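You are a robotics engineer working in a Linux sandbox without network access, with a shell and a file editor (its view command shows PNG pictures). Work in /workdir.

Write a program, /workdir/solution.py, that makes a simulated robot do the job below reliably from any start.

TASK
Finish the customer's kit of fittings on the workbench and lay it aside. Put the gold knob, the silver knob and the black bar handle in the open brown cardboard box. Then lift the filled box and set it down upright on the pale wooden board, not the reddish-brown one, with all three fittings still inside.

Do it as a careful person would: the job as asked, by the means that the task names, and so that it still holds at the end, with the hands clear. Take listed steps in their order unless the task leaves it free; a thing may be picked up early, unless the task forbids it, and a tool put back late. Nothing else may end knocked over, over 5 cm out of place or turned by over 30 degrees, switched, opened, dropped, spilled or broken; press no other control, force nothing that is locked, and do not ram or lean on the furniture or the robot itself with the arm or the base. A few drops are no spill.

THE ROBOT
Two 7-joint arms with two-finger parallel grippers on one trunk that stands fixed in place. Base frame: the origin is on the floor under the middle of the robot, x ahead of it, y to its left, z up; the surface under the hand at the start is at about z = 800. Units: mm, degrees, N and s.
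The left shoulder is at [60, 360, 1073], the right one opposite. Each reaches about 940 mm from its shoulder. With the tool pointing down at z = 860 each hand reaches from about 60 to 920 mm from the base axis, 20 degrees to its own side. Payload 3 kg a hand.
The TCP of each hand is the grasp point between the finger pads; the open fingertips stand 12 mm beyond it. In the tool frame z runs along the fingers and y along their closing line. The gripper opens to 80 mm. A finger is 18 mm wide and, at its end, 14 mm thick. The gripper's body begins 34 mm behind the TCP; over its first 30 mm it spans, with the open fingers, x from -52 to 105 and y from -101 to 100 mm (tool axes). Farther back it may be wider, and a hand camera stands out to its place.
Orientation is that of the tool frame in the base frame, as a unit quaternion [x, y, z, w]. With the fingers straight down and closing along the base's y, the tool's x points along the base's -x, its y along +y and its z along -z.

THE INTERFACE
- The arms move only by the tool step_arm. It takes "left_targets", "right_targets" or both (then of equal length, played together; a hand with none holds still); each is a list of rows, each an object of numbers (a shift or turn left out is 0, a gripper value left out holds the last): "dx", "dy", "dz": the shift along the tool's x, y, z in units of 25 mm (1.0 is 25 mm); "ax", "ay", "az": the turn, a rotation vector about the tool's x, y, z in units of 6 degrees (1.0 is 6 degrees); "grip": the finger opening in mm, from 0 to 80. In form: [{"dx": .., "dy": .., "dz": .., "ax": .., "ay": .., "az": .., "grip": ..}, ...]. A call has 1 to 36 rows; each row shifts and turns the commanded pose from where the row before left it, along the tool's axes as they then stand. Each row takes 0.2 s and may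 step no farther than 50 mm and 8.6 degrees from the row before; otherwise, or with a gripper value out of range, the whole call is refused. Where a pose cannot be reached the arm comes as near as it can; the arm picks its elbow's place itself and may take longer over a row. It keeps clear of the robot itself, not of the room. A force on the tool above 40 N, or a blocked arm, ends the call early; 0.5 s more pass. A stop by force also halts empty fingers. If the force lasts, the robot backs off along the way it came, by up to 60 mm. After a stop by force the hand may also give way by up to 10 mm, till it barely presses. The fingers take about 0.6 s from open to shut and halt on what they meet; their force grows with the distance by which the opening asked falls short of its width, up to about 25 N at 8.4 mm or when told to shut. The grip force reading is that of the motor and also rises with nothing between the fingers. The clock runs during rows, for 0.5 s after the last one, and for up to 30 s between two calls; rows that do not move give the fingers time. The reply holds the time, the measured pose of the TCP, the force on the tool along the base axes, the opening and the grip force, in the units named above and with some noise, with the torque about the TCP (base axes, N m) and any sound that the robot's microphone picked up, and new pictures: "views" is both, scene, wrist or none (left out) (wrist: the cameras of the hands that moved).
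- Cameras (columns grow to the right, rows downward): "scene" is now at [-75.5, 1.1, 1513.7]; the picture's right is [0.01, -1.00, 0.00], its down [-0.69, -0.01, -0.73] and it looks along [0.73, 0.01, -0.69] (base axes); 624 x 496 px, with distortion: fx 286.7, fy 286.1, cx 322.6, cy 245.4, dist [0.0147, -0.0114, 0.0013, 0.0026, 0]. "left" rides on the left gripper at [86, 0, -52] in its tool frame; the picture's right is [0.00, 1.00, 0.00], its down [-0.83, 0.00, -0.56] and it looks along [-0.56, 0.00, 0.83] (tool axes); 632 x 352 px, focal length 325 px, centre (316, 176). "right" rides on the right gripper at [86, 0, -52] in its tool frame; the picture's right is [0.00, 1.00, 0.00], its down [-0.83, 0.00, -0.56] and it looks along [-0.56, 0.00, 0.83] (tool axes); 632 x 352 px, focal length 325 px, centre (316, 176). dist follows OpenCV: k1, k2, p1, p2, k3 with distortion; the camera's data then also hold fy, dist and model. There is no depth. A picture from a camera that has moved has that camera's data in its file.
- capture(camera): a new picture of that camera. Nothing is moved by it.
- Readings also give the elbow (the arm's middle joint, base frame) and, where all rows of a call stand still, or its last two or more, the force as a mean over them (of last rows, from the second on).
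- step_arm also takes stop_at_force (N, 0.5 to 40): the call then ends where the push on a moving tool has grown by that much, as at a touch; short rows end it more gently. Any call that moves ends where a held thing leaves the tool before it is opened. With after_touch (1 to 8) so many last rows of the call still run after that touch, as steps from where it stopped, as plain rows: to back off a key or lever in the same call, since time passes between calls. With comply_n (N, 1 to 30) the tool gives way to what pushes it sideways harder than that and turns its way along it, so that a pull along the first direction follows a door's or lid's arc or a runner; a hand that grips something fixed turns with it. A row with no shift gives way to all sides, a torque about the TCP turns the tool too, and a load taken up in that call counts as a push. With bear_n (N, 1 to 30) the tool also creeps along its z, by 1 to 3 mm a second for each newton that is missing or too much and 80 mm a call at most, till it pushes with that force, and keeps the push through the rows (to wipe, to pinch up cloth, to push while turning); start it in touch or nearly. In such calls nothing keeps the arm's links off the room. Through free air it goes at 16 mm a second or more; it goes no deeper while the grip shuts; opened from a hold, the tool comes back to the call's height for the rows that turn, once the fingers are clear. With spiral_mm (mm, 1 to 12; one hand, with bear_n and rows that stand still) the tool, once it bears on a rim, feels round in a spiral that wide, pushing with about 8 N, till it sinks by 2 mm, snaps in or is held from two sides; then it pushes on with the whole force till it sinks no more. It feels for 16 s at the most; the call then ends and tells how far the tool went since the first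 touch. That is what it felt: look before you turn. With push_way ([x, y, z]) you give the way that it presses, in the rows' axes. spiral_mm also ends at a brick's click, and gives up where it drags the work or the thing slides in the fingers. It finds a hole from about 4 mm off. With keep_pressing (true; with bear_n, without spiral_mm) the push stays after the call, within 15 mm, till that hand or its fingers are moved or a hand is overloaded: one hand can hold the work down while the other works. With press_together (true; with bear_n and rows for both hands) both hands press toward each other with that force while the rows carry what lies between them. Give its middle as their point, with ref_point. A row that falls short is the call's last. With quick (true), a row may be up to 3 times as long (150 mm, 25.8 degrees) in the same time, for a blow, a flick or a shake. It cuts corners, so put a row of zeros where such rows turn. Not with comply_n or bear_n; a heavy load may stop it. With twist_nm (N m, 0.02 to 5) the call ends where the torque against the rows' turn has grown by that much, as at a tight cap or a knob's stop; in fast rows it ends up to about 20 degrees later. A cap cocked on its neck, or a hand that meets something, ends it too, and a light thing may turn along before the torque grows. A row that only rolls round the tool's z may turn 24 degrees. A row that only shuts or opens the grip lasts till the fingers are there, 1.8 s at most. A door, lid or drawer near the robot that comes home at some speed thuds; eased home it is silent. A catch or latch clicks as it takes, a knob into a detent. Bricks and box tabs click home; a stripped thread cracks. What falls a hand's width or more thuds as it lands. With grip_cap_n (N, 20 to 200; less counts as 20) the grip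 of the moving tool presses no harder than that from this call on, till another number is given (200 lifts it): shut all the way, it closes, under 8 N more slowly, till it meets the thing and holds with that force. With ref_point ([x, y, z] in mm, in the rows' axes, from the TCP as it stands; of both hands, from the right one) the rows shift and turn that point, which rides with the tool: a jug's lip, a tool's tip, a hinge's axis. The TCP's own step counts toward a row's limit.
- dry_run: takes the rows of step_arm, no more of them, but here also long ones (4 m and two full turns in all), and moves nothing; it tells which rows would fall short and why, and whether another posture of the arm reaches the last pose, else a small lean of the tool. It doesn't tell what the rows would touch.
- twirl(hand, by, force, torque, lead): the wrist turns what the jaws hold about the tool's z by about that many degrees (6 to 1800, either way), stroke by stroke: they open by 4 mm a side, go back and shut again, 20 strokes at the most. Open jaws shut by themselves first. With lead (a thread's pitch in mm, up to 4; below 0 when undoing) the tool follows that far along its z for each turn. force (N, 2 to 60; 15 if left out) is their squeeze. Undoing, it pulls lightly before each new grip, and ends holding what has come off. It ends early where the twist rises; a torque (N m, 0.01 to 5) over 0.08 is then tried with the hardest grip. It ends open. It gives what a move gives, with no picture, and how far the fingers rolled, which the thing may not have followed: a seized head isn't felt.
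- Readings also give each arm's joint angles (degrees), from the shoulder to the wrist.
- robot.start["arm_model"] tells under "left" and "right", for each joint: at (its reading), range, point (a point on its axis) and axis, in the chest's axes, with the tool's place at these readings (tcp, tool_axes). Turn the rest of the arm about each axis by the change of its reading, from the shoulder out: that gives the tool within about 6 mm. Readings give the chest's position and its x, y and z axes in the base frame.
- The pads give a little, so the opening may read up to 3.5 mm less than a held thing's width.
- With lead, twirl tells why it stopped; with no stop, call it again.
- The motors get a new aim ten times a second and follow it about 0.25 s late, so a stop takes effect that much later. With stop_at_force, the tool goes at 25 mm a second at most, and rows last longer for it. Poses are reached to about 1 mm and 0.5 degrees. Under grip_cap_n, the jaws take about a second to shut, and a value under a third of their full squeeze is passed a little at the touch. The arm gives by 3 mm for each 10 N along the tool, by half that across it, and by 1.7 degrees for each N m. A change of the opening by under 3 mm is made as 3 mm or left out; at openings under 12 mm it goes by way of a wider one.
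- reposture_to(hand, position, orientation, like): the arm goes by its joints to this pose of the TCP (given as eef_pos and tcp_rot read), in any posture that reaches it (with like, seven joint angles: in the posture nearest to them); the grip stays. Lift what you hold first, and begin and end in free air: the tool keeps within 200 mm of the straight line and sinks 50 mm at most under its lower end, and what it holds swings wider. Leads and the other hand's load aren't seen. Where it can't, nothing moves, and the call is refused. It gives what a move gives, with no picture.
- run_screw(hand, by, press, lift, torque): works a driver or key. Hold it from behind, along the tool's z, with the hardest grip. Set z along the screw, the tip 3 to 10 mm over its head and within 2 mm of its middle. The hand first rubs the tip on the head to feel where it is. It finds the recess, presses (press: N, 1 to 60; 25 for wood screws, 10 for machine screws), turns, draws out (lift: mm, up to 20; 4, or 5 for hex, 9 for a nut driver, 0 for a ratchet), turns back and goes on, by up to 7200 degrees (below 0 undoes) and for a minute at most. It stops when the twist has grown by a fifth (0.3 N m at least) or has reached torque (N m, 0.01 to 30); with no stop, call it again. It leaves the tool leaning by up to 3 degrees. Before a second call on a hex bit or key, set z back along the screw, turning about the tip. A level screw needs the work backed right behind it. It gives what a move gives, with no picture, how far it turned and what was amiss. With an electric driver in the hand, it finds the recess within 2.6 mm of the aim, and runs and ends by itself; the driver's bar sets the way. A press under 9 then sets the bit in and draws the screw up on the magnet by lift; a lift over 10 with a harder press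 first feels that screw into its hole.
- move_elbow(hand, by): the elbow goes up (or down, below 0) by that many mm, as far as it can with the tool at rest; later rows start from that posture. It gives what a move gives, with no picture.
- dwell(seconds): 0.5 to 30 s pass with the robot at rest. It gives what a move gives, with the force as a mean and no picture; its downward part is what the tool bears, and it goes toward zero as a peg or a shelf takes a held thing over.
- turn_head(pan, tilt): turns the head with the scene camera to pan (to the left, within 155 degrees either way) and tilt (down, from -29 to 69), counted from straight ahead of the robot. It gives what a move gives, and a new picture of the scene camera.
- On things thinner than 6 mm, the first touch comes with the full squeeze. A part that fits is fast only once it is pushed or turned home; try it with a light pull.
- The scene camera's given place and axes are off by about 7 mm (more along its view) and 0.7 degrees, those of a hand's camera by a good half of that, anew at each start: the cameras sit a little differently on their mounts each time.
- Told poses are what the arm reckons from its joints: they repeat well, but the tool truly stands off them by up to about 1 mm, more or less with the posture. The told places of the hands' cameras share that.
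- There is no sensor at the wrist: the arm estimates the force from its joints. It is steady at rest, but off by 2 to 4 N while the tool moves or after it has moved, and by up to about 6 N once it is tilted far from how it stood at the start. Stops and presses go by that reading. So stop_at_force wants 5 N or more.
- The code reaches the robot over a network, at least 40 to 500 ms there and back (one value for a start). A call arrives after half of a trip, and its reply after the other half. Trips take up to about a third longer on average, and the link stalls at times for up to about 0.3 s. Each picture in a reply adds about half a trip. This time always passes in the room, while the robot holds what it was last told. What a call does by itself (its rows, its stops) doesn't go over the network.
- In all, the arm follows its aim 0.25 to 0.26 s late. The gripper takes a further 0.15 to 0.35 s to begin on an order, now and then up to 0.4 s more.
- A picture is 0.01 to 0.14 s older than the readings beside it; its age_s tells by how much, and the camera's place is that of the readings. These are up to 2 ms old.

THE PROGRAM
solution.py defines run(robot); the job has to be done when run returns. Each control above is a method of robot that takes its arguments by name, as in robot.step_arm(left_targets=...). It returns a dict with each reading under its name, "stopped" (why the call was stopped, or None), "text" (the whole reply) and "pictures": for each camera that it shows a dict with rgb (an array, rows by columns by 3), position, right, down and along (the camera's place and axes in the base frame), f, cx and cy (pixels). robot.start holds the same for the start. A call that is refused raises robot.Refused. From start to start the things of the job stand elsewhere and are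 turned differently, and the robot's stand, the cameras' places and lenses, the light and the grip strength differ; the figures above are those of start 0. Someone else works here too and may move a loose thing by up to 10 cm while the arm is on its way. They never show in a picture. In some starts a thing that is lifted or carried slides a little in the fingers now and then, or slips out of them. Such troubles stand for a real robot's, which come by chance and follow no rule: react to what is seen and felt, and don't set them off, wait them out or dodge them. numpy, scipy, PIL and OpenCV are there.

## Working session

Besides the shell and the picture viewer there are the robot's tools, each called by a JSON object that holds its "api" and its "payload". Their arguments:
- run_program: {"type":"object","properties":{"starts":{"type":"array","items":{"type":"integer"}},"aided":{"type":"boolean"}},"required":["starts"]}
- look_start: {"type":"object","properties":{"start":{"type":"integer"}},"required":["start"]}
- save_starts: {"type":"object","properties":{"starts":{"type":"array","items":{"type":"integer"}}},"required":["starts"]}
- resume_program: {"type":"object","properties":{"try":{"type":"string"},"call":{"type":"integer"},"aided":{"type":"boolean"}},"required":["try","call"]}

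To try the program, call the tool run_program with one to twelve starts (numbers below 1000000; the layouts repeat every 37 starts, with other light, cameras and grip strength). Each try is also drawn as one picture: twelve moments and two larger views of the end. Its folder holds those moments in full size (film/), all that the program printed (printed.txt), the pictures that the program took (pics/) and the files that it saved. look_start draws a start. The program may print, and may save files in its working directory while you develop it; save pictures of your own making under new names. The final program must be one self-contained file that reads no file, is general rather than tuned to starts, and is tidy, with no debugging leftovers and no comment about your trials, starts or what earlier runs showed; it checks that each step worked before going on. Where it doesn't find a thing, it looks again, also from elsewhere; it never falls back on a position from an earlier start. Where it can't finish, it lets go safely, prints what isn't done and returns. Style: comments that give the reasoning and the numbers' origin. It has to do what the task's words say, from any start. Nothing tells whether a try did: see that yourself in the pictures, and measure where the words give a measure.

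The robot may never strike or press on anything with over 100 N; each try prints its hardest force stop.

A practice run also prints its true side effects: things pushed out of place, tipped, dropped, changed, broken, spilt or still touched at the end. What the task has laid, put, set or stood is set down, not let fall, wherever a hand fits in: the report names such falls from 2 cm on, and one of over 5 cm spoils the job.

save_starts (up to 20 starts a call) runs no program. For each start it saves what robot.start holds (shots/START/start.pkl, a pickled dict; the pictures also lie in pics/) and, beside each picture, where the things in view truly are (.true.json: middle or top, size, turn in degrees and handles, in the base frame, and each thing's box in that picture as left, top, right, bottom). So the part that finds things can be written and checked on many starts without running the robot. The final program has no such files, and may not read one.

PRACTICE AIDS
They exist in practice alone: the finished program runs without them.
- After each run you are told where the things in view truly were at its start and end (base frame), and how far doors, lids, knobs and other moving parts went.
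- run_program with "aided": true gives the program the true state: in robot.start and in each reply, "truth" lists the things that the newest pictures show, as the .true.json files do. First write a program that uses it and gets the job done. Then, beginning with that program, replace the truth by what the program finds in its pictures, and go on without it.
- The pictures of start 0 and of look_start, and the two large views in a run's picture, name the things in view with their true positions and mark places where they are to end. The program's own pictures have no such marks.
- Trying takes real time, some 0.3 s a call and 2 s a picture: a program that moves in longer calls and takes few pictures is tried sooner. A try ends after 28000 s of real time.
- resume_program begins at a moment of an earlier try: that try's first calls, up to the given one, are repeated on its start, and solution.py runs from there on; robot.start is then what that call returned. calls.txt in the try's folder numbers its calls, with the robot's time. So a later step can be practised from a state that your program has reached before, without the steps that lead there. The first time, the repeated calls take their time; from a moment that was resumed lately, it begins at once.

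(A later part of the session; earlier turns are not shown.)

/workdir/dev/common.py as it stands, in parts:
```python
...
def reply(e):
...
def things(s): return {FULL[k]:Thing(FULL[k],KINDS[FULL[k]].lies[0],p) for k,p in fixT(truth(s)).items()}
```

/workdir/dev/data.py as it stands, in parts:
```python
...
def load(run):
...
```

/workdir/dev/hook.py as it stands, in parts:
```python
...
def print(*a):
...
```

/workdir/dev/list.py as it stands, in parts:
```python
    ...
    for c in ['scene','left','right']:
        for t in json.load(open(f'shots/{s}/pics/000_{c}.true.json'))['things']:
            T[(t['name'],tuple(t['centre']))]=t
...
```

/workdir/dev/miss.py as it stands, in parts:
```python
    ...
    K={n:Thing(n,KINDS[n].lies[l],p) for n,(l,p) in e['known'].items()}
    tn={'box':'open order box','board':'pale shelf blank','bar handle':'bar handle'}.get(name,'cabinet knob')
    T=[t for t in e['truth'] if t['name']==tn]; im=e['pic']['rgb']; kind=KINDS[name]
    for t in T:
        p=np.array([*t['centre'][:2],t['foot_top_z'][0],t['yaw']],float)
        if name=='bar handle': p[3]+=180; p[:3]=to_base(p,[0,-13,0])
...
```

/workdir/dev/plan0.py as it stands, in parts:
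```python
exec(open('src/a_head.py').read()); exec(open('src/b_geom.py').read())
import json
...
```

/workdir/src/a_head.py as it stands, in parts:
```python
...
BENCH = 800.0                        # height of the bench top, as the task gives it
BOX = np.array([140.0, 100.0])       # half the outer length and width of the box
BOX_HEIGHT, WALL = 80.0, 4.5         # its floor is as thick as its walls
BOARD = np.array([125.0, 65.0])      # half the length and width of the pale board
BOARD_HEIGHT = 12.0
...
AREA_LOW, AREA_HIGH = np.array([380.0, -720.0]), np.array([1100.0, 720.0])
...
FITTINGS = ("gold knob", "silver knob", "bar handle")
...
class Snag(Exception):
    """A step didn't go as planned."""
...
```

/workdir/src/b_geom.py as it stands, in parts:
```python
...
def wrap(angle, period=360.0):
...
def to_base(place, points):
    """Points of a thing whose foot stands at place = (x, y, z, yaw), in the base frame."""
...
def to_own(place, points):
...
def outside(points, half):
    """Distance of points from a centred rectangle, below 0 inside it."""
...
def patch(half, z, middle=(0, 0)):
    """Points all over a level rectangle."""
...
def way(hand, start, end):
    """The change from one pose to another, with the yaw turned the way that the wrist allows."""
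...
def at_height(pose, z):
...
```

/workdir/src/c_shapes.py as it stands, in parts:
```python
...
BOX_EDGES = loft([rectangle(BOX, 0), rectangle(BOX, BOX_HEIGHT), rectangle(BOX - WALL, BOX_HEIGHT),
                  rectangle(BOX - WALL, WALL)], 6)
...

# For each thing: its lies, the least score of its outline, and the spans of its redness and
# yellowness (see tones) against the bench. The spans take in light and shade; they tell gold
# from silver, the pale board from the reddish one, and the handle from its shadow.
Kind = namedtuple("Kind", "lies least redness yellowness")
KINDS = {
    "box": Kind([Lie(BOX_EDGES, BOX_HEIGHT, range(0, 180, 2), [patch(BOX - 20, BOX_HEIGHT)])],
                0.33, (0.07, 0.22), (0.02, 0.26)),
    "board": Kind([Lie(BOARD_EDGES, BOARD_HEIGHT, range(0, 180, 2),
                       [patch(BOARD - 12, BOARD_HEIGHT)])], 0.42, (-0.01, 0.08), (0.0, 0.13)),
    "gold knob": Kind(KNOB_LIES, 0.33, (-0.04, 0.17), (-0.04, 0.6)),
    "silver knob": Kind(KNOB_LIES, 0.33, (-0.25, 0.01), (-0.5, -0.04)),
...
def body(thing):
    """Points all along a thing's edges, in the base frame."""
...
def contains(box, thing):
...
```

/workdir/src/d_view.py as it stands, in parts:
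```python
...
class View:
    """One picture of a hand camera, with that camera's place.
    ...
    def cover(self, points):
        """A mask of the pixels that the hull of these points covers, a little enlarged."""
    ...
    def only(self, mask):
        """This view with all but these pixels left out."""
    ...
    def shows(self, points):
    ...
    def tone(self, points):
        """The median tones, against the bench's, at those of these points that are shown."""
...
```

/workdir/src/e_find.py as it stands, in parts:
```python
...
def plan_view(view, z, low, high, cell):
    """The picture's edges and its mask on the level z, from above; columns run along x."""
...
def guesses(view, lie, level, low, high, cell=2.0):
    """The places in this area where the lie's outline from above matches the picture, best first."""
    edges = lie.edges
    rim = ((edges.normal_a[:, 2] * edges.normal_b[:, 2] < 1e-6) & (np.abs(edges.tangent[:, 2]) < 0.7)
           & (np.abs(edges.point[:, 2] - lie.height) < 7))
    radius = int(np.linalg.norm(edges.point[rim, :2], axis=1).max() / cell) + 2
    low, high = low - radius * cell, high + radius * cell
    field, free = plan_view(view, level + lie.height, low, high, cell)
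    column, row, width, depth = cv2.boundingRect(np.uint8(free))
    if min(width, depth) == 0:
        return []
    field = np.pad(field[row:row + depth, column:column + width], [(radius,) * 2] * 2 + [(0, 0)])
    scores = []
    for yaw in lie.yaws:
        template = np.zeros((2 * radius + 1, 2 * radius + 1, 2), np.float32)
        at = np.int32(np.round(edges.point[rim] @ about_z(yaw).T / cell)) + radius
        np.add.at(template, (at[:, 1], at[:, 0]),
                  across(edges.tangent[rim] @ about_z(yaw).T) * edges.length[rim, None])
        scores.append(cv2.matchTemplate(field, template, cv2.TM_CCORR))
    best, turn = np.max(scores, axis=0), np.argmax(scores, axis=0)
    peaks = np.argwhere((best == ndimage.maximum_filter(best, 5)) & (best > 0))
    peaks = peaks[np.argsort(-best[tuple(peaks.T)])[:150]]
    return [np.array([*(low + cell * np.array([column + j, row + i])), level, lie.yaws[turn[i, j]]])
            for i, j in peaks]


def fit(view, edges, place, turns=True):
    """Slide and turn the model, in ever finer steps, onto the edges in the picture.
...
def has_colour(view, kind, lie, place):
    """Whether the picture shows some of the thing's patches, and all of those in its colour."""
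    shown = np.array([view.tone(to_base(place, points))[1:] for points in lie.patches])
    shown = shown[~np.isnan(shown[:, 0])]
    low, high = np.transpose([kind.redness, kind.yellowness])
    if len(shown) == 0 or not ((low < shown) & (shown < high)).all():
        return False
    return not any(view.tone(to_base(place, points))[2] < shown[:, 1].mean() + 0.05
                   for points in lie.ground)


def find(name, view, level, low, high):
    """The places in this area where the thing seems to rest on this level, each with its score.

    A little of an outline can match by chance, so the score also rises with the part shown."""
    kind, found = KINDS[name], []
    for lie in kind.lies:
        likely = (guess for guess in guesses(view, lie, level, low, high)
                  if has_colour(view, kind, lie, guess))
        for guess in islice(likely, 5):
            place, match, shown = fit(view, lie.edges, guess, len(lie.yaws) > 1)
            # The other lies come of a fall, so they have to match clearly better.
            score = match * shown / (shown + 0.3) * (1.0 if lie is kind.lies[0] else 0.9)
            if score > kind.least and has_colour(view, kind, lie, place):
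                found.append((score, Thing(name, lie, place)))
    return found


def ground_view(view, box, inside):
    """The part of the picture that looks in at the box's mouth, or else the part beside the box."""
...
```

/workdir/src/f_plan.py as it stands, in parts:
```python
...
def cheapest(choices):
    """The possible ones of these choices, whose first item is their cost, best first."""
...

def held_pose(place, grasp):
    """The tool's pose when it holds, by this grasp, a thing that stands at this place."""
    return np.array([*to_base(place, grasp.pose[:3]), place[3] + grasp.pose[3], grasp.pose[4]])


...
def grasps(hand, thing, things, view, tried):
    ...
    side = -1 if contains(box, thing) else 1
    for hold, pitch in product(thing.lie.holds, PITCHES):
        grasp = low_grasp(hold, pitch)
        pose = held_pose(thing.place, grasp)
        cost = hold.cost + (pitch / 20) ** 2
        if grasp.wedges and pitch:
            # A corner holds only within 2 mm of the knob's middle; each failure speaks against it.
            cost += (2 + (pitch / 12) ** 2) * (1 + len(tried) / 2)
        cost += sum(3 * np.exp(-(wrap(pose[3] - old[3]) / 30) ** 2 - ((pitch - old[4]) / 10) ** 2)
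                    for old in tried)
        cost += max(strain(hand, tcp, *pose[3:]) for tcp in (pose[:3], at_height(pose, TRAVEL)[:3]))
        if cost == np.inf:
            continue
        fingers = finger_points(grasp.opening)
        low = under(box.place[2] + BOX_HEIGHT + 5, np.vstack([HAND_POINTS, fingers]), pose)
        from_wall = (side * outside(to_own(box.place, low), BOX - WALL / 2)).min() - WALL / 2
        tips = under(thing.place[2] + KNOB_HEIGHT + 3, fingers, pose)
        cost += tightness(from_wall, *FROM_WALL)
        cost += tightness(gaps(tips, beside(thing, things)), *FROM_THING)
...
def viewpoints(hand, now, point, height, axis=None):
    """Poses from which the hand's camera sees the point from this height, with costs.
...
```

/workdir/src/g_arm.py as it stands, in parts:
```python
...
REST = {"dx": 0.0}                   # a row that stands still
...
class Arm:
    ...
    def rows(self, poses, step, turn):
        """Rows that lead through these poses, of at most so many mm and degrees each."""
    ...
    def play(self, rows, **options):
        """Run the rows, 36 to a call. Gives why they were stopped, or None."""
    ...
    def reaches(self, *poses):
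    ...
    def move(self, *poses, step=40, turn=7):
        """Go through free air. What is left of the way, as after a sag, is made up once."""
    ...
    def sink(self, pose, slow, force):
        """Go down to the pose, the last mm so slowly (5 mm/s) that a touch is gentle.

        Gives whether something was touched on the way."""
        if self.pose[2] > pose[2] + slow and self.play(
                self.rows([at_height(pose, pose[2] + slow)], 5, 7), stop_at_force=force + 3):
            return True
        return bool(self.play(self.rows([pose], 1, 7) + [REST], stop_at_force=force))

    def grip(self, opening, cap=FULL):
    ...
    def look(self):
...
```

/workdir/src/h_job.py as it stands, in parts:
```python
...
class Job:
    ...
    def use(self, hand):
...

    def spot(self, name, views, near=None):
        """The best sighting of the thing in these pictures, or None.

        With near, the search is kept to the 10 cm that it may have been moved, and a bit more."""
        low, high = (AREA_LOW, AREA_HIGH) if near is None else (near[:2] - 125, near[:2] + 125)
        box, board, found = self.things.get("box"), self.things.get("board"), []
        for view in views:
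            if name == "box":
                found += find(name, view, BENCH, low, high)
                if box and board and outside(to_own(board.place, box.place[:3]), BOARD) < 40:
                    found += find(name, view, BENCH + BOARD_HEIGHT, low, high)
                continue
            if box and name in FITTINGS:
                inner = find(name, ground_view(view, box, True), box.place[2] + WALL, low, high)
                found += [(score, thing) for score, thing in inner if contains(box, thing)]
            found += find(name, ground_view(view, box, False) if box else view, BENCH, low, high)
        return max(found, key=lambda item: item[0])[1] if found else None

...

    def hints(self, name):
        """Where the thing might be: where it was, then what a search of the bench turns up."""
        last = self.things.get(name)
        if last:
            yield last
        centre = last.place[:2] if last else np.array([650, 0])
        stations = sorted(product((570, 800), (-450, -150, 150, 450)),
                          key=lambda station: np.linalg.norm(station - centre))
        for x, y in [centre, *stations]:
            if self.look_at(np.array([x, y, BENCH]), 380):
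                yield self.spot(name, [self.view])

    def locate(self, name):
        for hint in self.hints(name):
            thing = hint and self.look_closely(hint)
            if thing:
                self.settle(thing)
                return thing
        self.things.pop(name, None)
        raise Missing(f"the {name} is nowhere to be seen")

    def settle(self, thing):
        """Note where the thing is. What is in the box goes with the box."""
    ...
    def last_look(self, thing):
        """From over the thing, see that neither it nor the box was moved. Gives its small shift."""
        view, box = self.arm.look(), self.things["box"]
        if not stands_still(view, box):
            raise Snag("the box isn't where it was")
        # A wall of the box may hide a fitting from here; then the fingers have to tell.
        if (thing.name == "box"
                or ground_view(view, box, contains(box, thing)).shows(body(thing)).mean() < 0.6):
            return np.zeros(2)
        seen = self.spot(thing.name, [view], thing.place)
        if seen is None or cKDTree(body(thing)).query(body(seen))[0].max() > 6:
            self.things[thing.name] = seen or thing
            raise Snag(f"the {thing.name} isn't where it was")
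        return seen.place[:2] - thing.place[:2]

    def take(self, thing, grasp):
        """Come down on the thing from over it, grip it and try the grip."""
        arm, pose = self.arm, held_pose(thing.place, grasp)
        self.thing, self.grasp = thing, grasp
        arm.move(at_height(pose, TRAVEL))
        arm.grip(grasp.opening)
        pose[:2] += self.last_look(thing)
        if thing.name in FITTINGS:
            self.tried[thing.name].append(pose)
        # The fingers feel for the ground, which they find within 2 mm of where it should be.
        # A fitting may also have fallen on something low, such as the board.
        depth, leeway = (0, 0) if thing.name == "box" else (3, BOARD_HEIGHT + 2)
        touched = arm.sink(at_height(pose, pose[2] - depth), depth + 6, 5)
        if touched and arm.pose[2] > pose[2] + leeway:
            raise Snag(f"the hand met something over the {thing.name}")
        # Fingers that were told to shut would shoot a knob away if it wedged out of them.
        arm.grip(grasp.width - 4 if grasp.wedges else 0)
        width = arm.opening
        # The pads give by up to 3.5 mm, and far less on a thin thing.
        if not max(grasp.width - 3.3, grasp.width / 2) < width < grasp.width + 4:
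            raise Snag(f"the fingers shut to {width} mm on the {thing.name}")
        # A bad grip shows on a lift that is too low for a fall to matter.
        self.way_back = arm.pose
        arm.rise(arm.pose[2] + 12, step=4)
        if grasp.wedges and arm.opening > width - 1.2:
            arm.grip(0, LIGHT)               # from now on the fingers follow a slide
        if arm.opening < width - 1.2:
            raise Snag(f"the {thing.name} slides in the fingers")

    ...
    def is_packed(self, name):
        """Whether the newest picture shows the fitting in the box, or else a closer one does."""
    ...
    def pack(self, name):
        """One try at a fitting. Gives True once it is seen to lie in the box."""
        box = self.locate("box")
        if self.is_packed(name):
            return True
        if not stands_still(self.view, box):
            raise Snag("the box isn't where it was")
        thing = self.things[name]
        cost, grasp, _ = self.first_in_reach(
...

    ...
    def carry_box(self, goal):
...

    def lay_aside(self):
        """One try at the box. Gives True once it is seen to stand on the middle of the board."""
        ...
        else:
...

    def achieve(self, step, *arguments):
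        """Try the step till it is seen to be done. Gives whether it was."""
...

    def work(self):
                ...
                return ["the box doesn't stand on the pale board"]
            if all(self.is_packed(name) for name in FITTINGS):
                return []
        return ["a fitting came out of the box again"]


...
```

```bash
cd /workdir && python3 dev/miss.py 017_start26:15:handle 017_start26:19:handle 017_start14:25:board 017_start19:3:handle 017_start19:2:handle 017_start19:17:handle 2>&1 | cut -c1-330; sed -n 10,16p runs/017_start19/trace.txt
```

```text
017_start26:15:handle [695. 240. 800. 270.] [694.78 240.84 800.   270.24] tilt 0 match 0.49 shown 1.00 colour True [array([-0.67, -0.13, -0.33], dtype=float32), array([-0.62, -0.1 , -0.27], dtype=float32), array([-0.63, -0.11, -0.31], dtype=float32), array([-0.48, -0.08, -0.23], dtype=float32)] ground [array([-0.46, -0.04, -0.12
  rank [0] coloured [1, 125]
017_start26:19:handle [695. 240. 800. 270.] [696.79 240.84 800.   270.27] tilt 0 match 0.77 shown 1.00 colour True [array([-0.22, -0.06, -0.19], dtype=float32), array([-0.12, -0.06, -0.17], dtype=float32), array([-0.11, -0.06, -0.17], dtype=float32), array([-0.08, -0.06, -0.17], dtype=float32)] ground [array([ 0.07, -0.  , -0.01
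  rank [0] coloured [0, 15, 60, 69, 77]
017_start14:25:board [ 853. -355.  800.   37.] [ 853. -355.  800.   37.] tilt 0 match 0.00 shown 0.00 colour False [array([nan, nan, nan])] ground []
  rank [] coloured [0, 1, 2, 3, 4, 6, 7, 8]
Traceback (most recent call last):
  File "/workdir/dev/miss.py", line 13, in <module>
    lie=kind.lies[0]; w=ground_view(v,K['box'],p[2]>802) if name!='box' else v
                                      ~^^^^^^^
KeyError: 'box'
   #3 t14 r n1 [560.0, -290.1, 1209.8] op 80.0 F [1.3, -0.7, -2.2] T [0.14, 0.2, 0.15]    PIC
SPOT box [608.7  -5.5 800.   -0.3] lie0 sc 0.52 err 4.7 z [800.0, 880.0] tilt 0
SPOT board [ 680.7 -432.   800.   164. ] lie0 sc 0.65 err 6.6 z [800.0, 812.0] tilt 0
SPOT gold knob [626.5 221.  800.    0. ] lie0 sc 0.63 err 2.0 z [800.0, 826.0] tilt 0
SPOT silver knob [ 621. -161.  800.    0.] lie0 sc 0.56 err 4.5 z [800.0, 826.0] tilt 0
SPOT bar handle [456.  -12.6 800.  270. ] lie0 sc 0.50 err 378.7 z [800.0, 812.0] tilt 0
   #4 t31 r n9 [430.7, -480.6, 1121.2] op 80.0 F [2.5, -0.7, -2.4] T [0.14, 0.08, 0.27]    
```

View /workdir/dev/t.png

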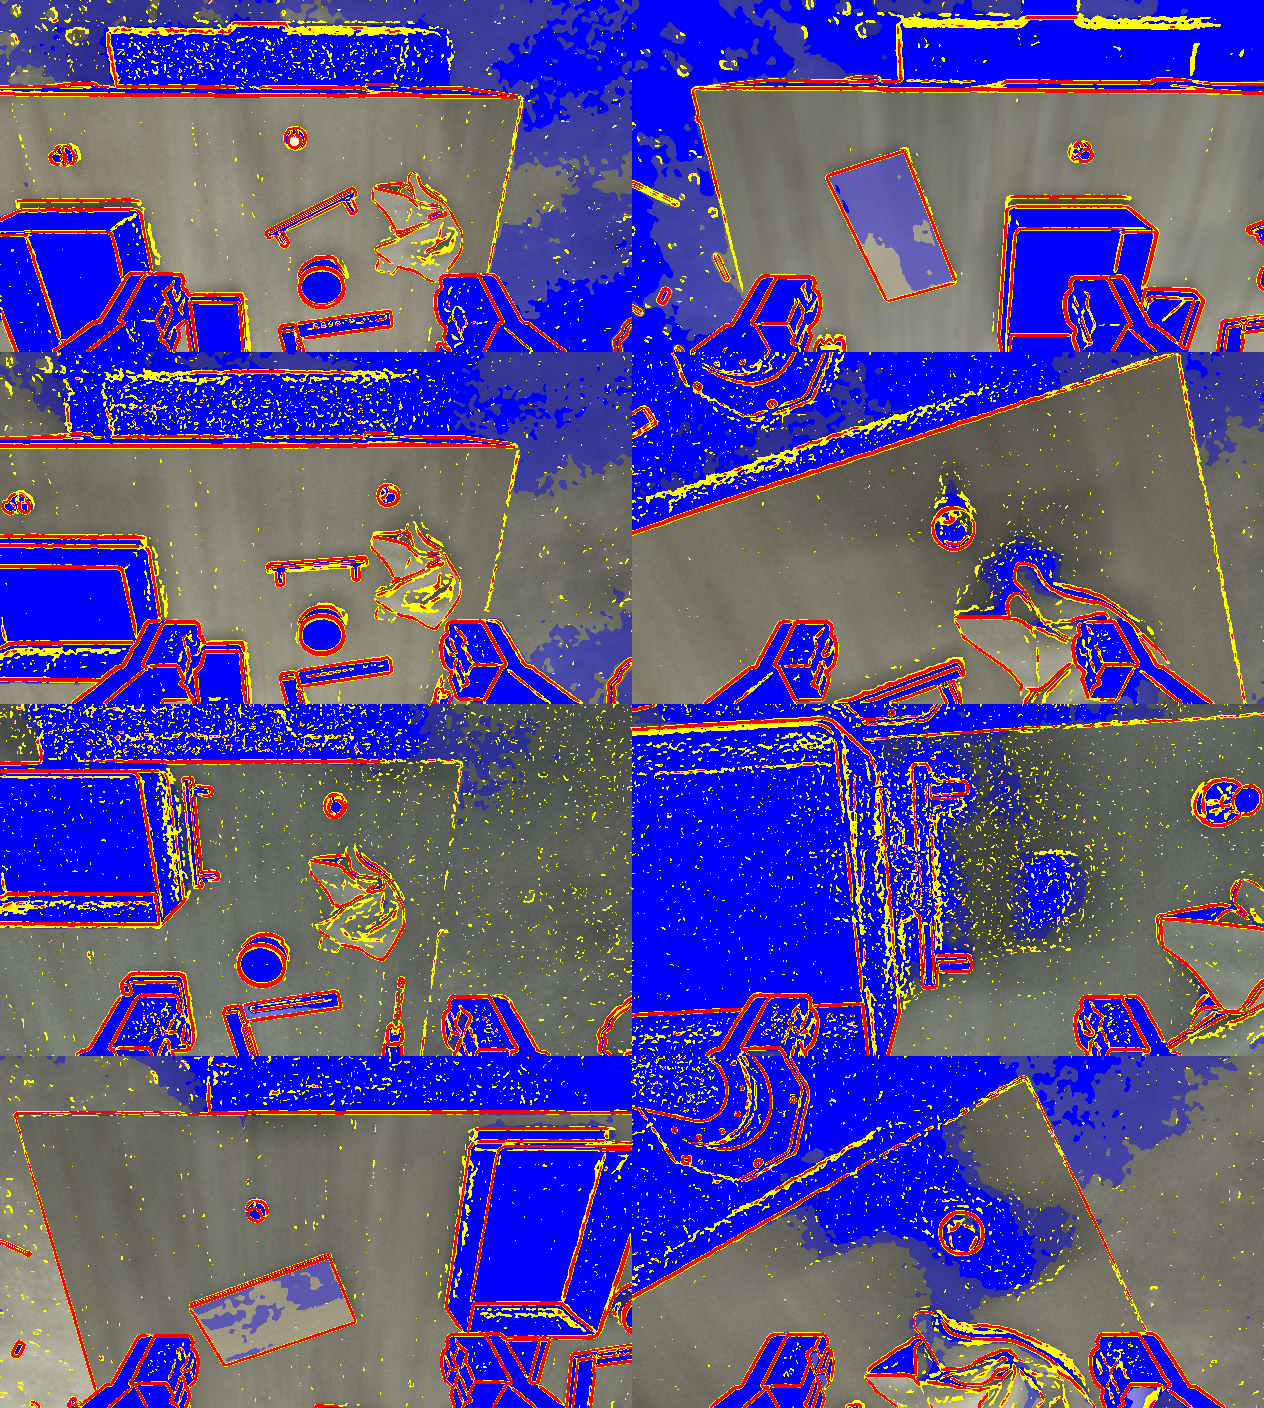

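```bash
cd /workdir && sed -i "s/if name!='box' else v/if name!='box' and 'box' in K else v/" dev/miss.py && python3 dev/miss.py 017_start26:15:handle 017_start26:19:handle 017_start14:25:board 017_start19:3:handle 017_start19:2:handle 017_start19:17:handle 2>&1 | sed 's/array//g; s/, dtype=float32//g' | cut -c1-330 | tail -8
```

```text
017_start14:25:board [ 853. -355.  800.   37.] [ 853. -355.  800.   37.] tilt 0 match 0.00 shown 0.00 colour False [([nan, nan, nan])] ground []
  rank [] coloured [0, 1, 2, 3, 4, 6, 7, 8]
017_start19:3:handle [465.12 371.29 800.   246.  ] [465.12 371.29 800.   246.  ] tilt 0 match 0.00 shown 0.00 colour False [([nan, nan, nan]), ([nan, nan, nan]), ([nan, nan, nan]), ([nan, nan, nan])] ground [([nan, nan, nan]), ([nan, nan, nan])]
  rank [] coloured []
017_start19:2:handle [465.12 371.29 800.   246.  ] [463.91 369.55 800.   245.43] tilt 0 match 0.58 shown 1.00 colour True [([-0.7 , -0.09, -0.24]), ([-0.7 , -0.09, -0.25]), ([-0.61, -0.08, -0.23]), ([-0.72, -0.09, -0.25])] ground [([-0.51, -0.02, -0.07]), ([-0.49, -0.  , -0.04])]
  rank [0] coloured [0, 1, 2, 28, 29, 59]
017_start19:17:handle [465.12 371.29 800.   246.  ] [463.02 371.51 800.   246.52] tilt 0 match 0.58 shown 1.00 colour True [([-0.73, -0.11, -0.27]), ([-0.72, -0.1 , -0.25]), ([-0.72, -0.11, -0.26]), ([-0.58, -0.09, -0.22])] ground [([-0.54, -0.02, -0.08]), ([-0.39, -0.01, -0.05])]
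  rank [0] coloured [0]
```

View /workdir/dev/t.png

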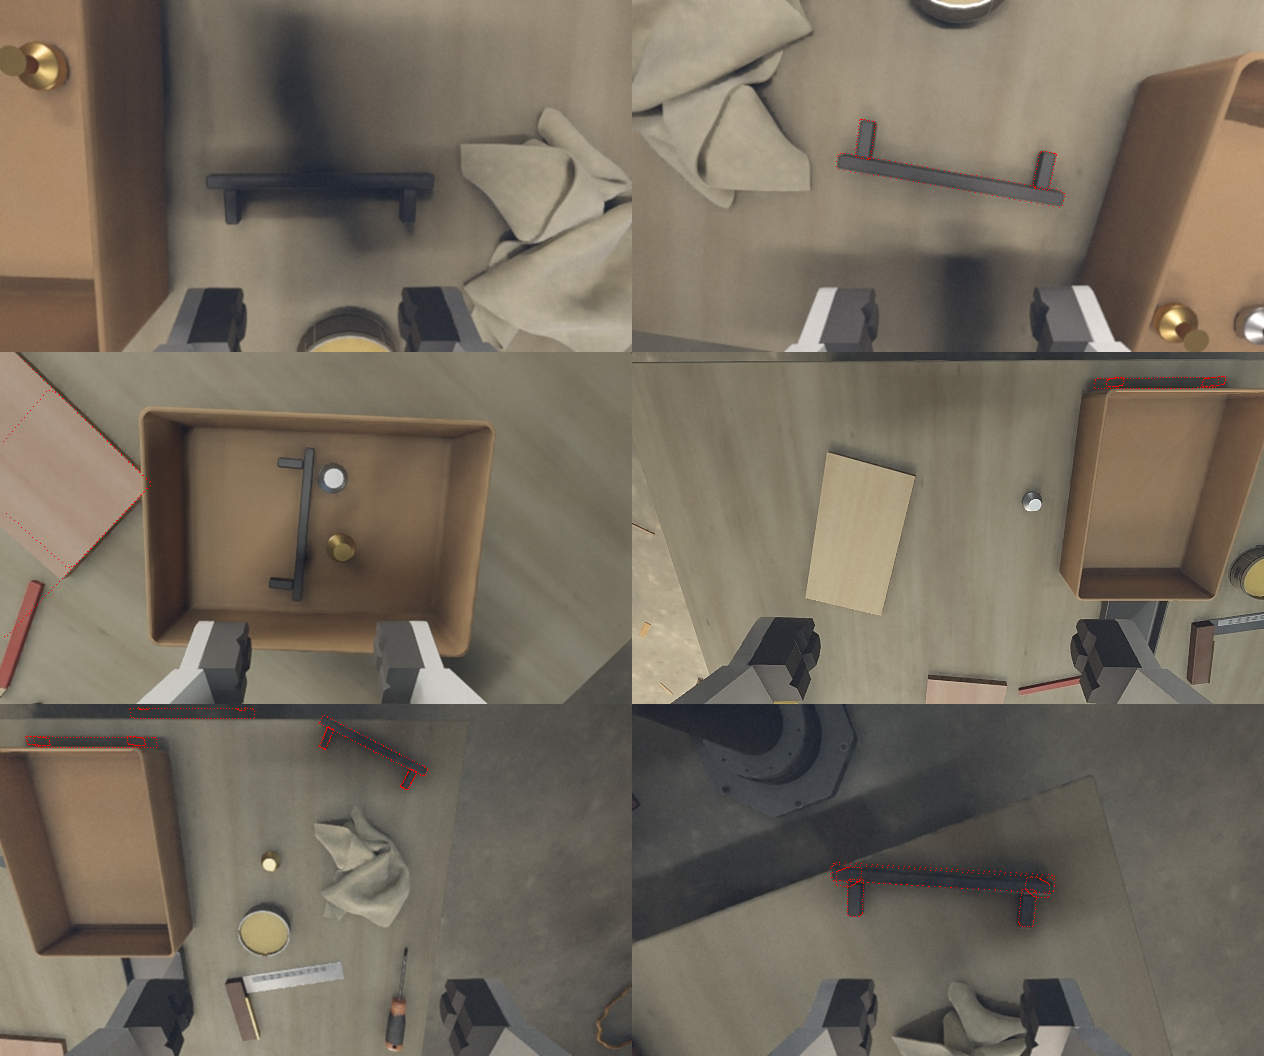

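```bash
cd /workdir && cat > dev/col.py <<'E'
from common import *
import collections
names=collections.Counter(); rows=collections.defaultdict(list)
for run in sorted(glob.glob('runs/01[37]_*')+glob.glob('runs/01[89]_*')+glob.glob('runs/02*')):
    L=load(run)
    for i,e in enumerate(L):
        if i<2 or not e.get('truth'): continue
        v=None
        for t in e['truth']:
            names[t['name']]+=1
            if 'blank' in t['name'] or 'board' in t['name'] or 'offcut' in t['name']:
                v=v or View(reply(e),e['hand'],e['mount'],e['bench'])
                B=[b for b in e['truth'] if b['name']=='open order box']
                w=v.only(~v.cover(to_base(np.array([*B[0]['centre'][:2],B[0]['foot_top_z'][0],B[0]['yaw']]),BOX_EDGES.point))) if B else v
                p=to_base(np.array([*t['centre'][:2],800,t['yaw']]),patch(BOARD-25,12))
                if w.shows(p).mean()>0.25: rows[t['name'],run[5:]].append(w.tone(p))
                last=t
print(names); print(last)
for (n,r),v in sorted(rows.items()):
    v=np.array(v); d=v[:,2]-v[:,1]; print(n[:8],r,len(v),'bright',v[:,0].min().round(2),v[:,0].max().round(2),'red %.3f %.3f yel %.3f %.3f  y-r %.3f %.3f'%(v[:,1].min(),v[:,1].max(),v[:,2].min(),v[:,2].max(),d.min(),d.max()))
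E
python3 dev/col.py
```

```text
Counter({'cabinet knob': 746, 'open order box': 373, 'bar handle': 373, 'pale shelf blank': 373, 'cotton rag': 312, 'steel parts tray': 248, 'small wax tin': 236, 'try square': 161, 'carpenter pencil': 106, 'cross screwdriver': 44, 'moisture meter': 22, 'plywood drawer front': 20, 'cabinet hinge': 7, 'flask cup': 2, 'moisture meter button': 1})
{'name': 'pale shelf blank', 'centre': [700.0, -466.0, 806.0], 'size': [250.0, 130.0, 12.0], 'yaw': -95.0, 'tilt': 0, 'foot_top_z': [800.0, 812.0]}
pale she 013_start10 32 bright -0.04 0.27 red 0.034 0.050 yel 0.058 0.080  y-r 0.022 0.037
pale she 013_start11 4 bright 0.08 0.2 red 0.030 0.035 yel 0.053 0.071  y-r 0.024 0.036
pale she 013_start13 3 bright 0.24 0.37 red 0.004 0.008 yel 0.016 0.029  y-r 0.012 0.021
pale she 013_start16 19 bright 0.03 0.26 red 0.024 0.045 yel 0.046 0.078  y-r 0.022 0.034
pale she 017_start10 9 bright -0.09 0.2 red 0.037 0.050 yel 0.058 0.073  y-r 0.021 0.030
pale she 017_start14 2 bright 0.24 0.31 red 0.015 0.022 yel 0.026 0.048  y-r 0.012 0.026
pale she 017_start19 2 bright -0.06 0.17 red 0.018 0.034 yel 0.049 0.077  y-r 0.031 0.042
pale she 017_start21 2 bright 0.15 0.18 red 0.034 0.035 yel 0.058 0.062  y-r 0.023 0.028
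pale she 017_start22 10 bright -0.06 0.28 red 0.025 0.038 yel 0.043 0.056  y-r 0.007 0.027
pale she 017_start26 3 bright 0.02 0.25 red 0.033 0.033 yel 0.061 0.067  y-r 0.028 0.034
pale she 017_start3 4 bright 0.01 0.28 red 0.029 0.034 yel 0.048 0.056  y-r 0.015 0.026
pale she 017_start9 9 bright 0.05 0.41 red 0.022 0.038 yel 0.047 0.082  y-r 0.025 0.049
```

```bash
cd /workdir && cat > dev/col2.py <<'E'
from common import *
import json
for s in range(37):
    R={}
    for c in ['scene','left','right']:
        for t in json.load(open(f'shots/{s}/pics/000_{c}.true.json'))['things']: R[t['name']]=t
    if s<2: print({k:(v['centre'],v.get('size')) for k,v in R.items()})
    b=R['pale shelf blank']; P=np.array([*b['centre'][:2],800,b['yaw']]); out=[]
    for k,t in R.items():
        if k in('pale shelf blank','open order box','cabinet knob','bar handle') or 'size' not in t or t['centre'][2]>900: continue
        pts=to_base(np.array([*t['centre'][:2],800,t.get('yaw',0)]),patch(np.array(t['size'][:2])/2,0))
        d=outside(to_own(P,pts),BOX).min()
        if d<40: out.append((k,round(d),t['size'][2]))
    if out: print(s,out)
e=load('runs/017_start14')[25]; print([(t['name'],t['centre'],t.get('size')) for t in e['truth']])
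v=View(reply(e),e['hand'],e['mount'],e['bench']); print(e['bench'], v.tone(to_base(np.array([1095.8,-157.8,800,84]),patch(BOARD-12,12))))
E
python3 dev/col2.py
```

```text
{'cabinet knob': ([562.0, -324.0, 813.0], [32.0, 30.0, 26.0]), 'open order box': ([660.0, -10.0, 840.0], [280.0, 200.0, 80.0]), 'bar handle': ([645.0, 186.0, 806.0], [160.0, 36.0, 12.0]), 'pale shelf blank': ([836.0, -249.0, 806.0], [250.0, 130.0, 12.0]), 'small wax tin': ([790.0, 210.0, 812.0], [78.0, 78.0, 24.0]), 'cotton rag': ([686.0, 365.0, 815.0], None), 'try square': ([940.0, 246.0, 808.0], [205.0, 130.0, 16.0]), 'steel parts tray': ([900.0, 20.0, 811.0], [150.0, 100.0, 22.0])}
{'cabinet knob': ([601.0, -171.0, 813.0], [32.0, 30.0, 26.0]), 'open order box': ([611.0, 41.0, 840.0], [280.0, 200.0, 80.0]), 'bar handle': ([658.0, 240.0, 806.0], [160.0, 36.0, 12.0]), 'pale shelf blank': ([893.0, -130.0, 806.0], [250.0, 130.0, 12.0]), 'cotton rag': ([686.0, 415.0, 815.0], None)}
[('cabinet knob', [819.0, -356.0, 829.0], [32.0, 30.0, 26.0]), ('open order box', [855.0, -355.0, 852.0], [280.0, 200.0, 80.0]), ('bar handle', [874.0, -341.0, 822.0], [160.0, 36.0, 12.0]), ('cabinet knob', [872.0, -406.0, 829.0], [32.0, 30.0, 26.0]), ('pale shelf blank', [853.0, -355.0, 806.0], [250.0, 130.0, 12.0]), ('moisture meter', [996.0, -550.0, 813.0], [52.0, 139.0, 26.0]), ('cotton rag', [686.0, 415.0, 815.0], None), ('plywood drawer front', [1150.0, -220.0, 806.0], [260.0, 150.0, 12.0]), ('carpenter pencil', [1033.0, -40.0, 804.0], [140.0, 14.0, 8.0])]
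[4.88 0.05 0.17] [0.17 0.07 0.01]
```

```bash
cd /workdir && cat > dev/ed.py <<'E'
def sub(f, a, b):
    s=open(f).read(); assert s.count(a)==1,(f,a,s.count(a)); open(f,'w').write(s.replace(a,b))
def between(f, a, b, new):
    s=open(f).read(); i=s.index(a); j=s.index(b,i); open(f,'w').write(s[:i]+new+s[j:])
A,B,C,D,E,F,G,H=('src/'+n for n in ('a_head.py','b_geom.py','c_shapes.py','d_view.py','e_find.py','f_plan.py','g_arm.py','h_job.py'))
E
python3 - <<'X'
import sys; sys.path.insert(0,'dev')
from ed import *
sub(C,'''# For each thing: its lies, the least score of its outline, and the spans of its redness and
# yellowness (see tones) against the bench. The spans take in light and shade; they tell gold
# from silver, the pale board from the reddish one, and the handle from its shadow.
Kind = namedtuple("Kind", "lies least redness yellowness")
''','''# For each thing: its lies, the least score of its outline, the spans of its redness and
# yellowness (see tones) against the bench, and by how much it may be redder than it is yellow.
# The spans take in light and shade; they tell gold from silver and the handle from its shadow.
# The last figure lies midway between the pale board (-0.02) and the reddish one (0.06).
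Kind = namedtuple("Kind", "lies least redness yellowness reddish", defaults=(np.inf,))
''')
sub(C,'''                       [patch(BOARD - 12, BOARD_HEIGHT)])], 0.42, (-0.01, 0.08), (0.0, 0.13)),''',
'''                       [patch(BOARD - 12, BOARD_HEIGHT)])],
                  0.42, (-0.02, 0.08), (-0.01, 0.13), 0.02),''')
sub(E,'''    if len(shown) == 0 or not ((low < shown) & (shown < high)).all():
        return False
''','''    if (len(shown) == 0 or not ((low < shown) & (shown < high)).all()
            or (shown[:, 0] - shown[:, 1]).max() > kind.reddish):
        return False
''')
sub(E,'''    peaks = peaks[np.argsort(-best[tuple(peaks.T)])[:150]]
    return [np.array([*(low + cell * np.array([column + j, row + i])), level, lie.yaws[turn[i, j]]])
            for i, j in peaks]
''','''    peaks = peaks[np.argsort(-best[tuple(peaks.T)])]
    places = np.c_[corner + cell * (peaks[:, ::-1] + [column, row]), np.full(len(peaks), level),
                   np.array(lie.yaws)[turn[tuple(peaks.T)]]]
    return places[((low < places[:, :2]) & (places[:, :2] < high)).all(axis=1)][:150]
''')
sub(E,'''    low, high = low - radius * cell, high + radius * cell
    field, free = plan_view(view, level + lie.height, low, high, cell)
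''','''    corner = low - radius * cell
    field, free = plan_view(view, level + lie.height, corner, high + radius * cell, cell)
''')
sub(E,'''        likely = (guess for guess in guesses(view, lie, level, low, high)
                  if has_colour(view, kind, lie, guess))
        for guess in islice(likely, 5):
''','''        # A guess may be too rough to show the colour, so the first two are fitted in any case.
        likely = (guess for rank, guess in enumerate(guesses(view, lie, level, low, high))
                  if rank < 2 or has_colour(view, kind, lie, guess))
        for guess in islice(likely, 6):
''')
sub(G,'''        """Go down to the pose, the last mm so slowly (5 mm/s) that a touch is gentle.

        Gives whether something was touched on the way."""
        if self.pose[2] > pose[2] + slow and self.play(
                self.rows([at_height(pose, pose[2] + slow)], 5, 7), stop_at_force=force + 3):
            return True
        return bool(self.play(self.rows([pose], 1, 7) + [REST], stop_at_force=force))
''','''        """Go down to the pose, the last mm at 2.5 mm/s. Gives whether something was touched.

        A stop takes effect 0.25 s late, so the force of a touch grows with the speed."""
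        if self.pose[2] > pose[2] + slow and self.play(
                self.rows([at_height(pose, pose[2] + slow)], 3.5, 7), stop_at_force=force + 3):
            return True
        return bool(self.play(self.rows([pose], 0.5, 7) + [REST], stop_at_force=force))
''')
between(H,"    def spot(self","    def hints(self",'''    def level(self, place):
        """What the box stands on at this place."""
        board = self.things.get("board")
        return BENCH + BOARD_HEIGHT * bool(board and outside(to_own(board.place, place[:3]), BOARD) < 0)

    def spot(self, name, views, near=None):
        """The best sighting of the thing in these pictures, or None.

        With near, the search is kept to the 10 cm that it may have been moved, and a bit more."""
        low, high = (AREA_LOW, AREA_HIGH) if near is None else (near[:2] - 125, near[:2] + 125)
        box, found = self.things.get("box"), []
        for view in views:
            if name == "box":
                found += find(name, view, BENCH if near is None else self.level(near), low, high)
                continue
            if box and name in FITTINGS:
                inner = find(name, ground_view(view, box, True), box.place[2] + WALL, low, high)
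                found += [(score, thing) for score, thing in inner if contains(box, thing)]
            found += find(name, ground_view(view, box, False) if box else view, BENCH, low, high)
        return max(found, key=lambda item: item[0])[1] if found else None

    def look_at(self, point, height, axis=None, in_vain=()):
        """Bring a camera over the point. A hand that holds something does the looking itself.

        Poses like those in_vain are shunned: the hand's shadow would fall there again."""
        choices = []
        for hand, arm in self.arms.items():
            if arm is self.arm or self.way_back is None:
                far = 2.0 * (arm is not self.arm) + max(-arm.side * point[1] - 60, 0) / 30
                choices += cheapest((cost + far + likeness(pose, in_vain), hand, pose) for cost, pose
                                    in viewpoints(hand, arm.pose, point, height, axis))[:4]
        for _, hand, pose in cheapest(choices):
            self.use(hand)
            if self.arm.reaches(pose):
                self.arm.move(pose)
                self.view = self.arm.look()
                return True
        return False

    def look_closely(self, thing, in_vain):
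        """Look straight at where the thing should be, and once more if it is well off that."""
        for _ in range(3):
            height = 240 if thing.name in FITTINGS else 340
            axis = None if "knob" in thing.name else thing.place[3]
            if not self.look_at(thing.place[:3], height, axis, in_vain):
                return None
            seen = self.spot(thing.name, [self.view], thing.place)
            if seen is None:
                in_vain.append(self.arm.pose)
                return None
            if (np.linalg.norm(seen.place[:2] - thing.place[:2]) < 30
                    and (thing.name != "box" or seen.place[2] == self.level(seen.place))):
                break
            thing = seen
        return seen

''')
sub(H,'''        for hint in self.hints(name):
            thing = hint and self.look_closely(hint)
''','''        in_vain = []
        for hint in self.hints(name):
            thing = hint and self.look_closely(hint, in_vain)
''')
sub(H,'''        if (thing.name == "box"
                or ground_view(view, box, contains(box, thing)).shows(body(thing)).mean() < 0.6):
            return np.zeros(2)
        seen = self.spot(thing.name, [view], thing.place)
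        if seen is None or cKDTree(body(thing)).query(body(seen))[0].max() > 6:
            self.things[thing.name] = seen or thing
            raise Snag(f"the {thing.name} isn't where it was")
        return seen.place[:2] - thing.place[:2]
''','''        ground = ground_view(view, box, contains(box, thing))
        if thing.name == "box" or ground.shows(body(thing)).mean() < 0.6:
            return np.zeros(2)
        seen = self.spot(thing.name, [view], thing.place)
        if seen is None:
            # In the hand's shadow the colours fade, but the outline stays.
            place, match, _ = fit(ground, thing.lie.edges, thing.place, len(thing.lie.yaws) > 1)
            seen = thing._replace(place=place) if match > KINDS[thing.name].least else None
        if seen is None or cKDTree(body(thing)).query(body(seen))[0].max() > 6:
            self.things[thing.name] = seen or thing
            raise Snag(f"the {thing.name} isn't where it was")
        return seen.place[:2] - thing.place[:2]
''')
sub(H,'''        # A fitting may also have fallen on something low, such as the board.
        depth, leeway = (0, 0) if thing.name == "box" else (3, BOARD_HEIGHT + 2)
''','''        # After a slip a fitting may also lie on the board, and the box may lean on a tool.
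        depth, leeway = (0, 25) if thing.name == "box" else (3, BOARD_HEIGHT + 2)
''')
between(H,"    def lay_aside(self","    def achieve(self",'''    def board_under(self, box):
        """The board, where the box stands over it.

        The box is the larger and hides it, unless the board was moved while the box was on its
        way. Then it sticks out, and shows from over one of the long walls."""
        views, board = [self.view], self.things["board"]
        for side in (-1, 1):
            if self.look_at(to_base(box.place, (0, side * (BOX[1] + 20), 0)), 340, box.place[3]):
                views.append(self.view)
        self.settle(self.spot("board", views, board.place) or board)
        return self.things["board"]

    def lay_aside(self):
        """One try at the box. Gives True once it is seen to stand on the middle of the board."""
        box, board = self.locate("box"), self.things.get("board")
        covered = board and outside(to_own(box.place, board.place[:3]), BOX) < 0
        board = self.board_under(box) if covered else self.locate("board")
        if np.linalg.norm((box.place - board.place)[:2]) < 20:
            return True
        self.carry_box(at_height(board.place, BENCH + BOARD_HEIGHT))
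        return False

''')
sub(H,'''            if all(self.is_packed(name) for name in FITTINGS):
''','''            self.locate("box")
            if all(self.is_packed(name) for name in FITTINGS):
''')
sub(F,'''        cost += sum(3 * np.exp(-(wrap(pose[3] - old[3]) / 30) ** 2 - ((pitch - old[4]) / 10) ** 2)
                    for old in tried)
''','''        cost += likeness(pose, tried)
''')
sub(F,'''def held_pose(''','''def likeness(pose, failed):
    """A cost for being turned and pitched like poses that have failed."""
    return sum(3 * np.exp(-(wrap(pose[3] - old[3]) / 30) ** 2 - ((pose[4] - old[4]) / 15) ** 2)
               for old in failed)


def held_pose(''')
X
dev/build.sh
sed -i "s/'blank' in t\['name'\] or 'board' in t\['name'\] or 'offcut' in t\['name'\]/'plywood' in t['name']/; s/>0.25/>0.1/; s/^print(names).*//" dev/col.py; python3 dev/col.py
```

```text
1326 solution.py
plywood  013_start13 2 bright 0.26 0.31 red 0.058 0.058 yel -0.006 0.000  y-r -0.065 -0.058
plywood  013_start16 5 bright 0.17 0.2 red 0.082 0.084 yel 0.023 0.025  y-r -0.060 -0.057
plywood  017_start10 1 bright 0.32 0.32 red 0.079 0.079 yel 0.017 0.017  y-r -0.062 -0.062
plywood  017_start14 3 bright 0.18 0.32 red 0.078 0.079 yel 0.015 0.019  y-r -0.062 -0.059
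```

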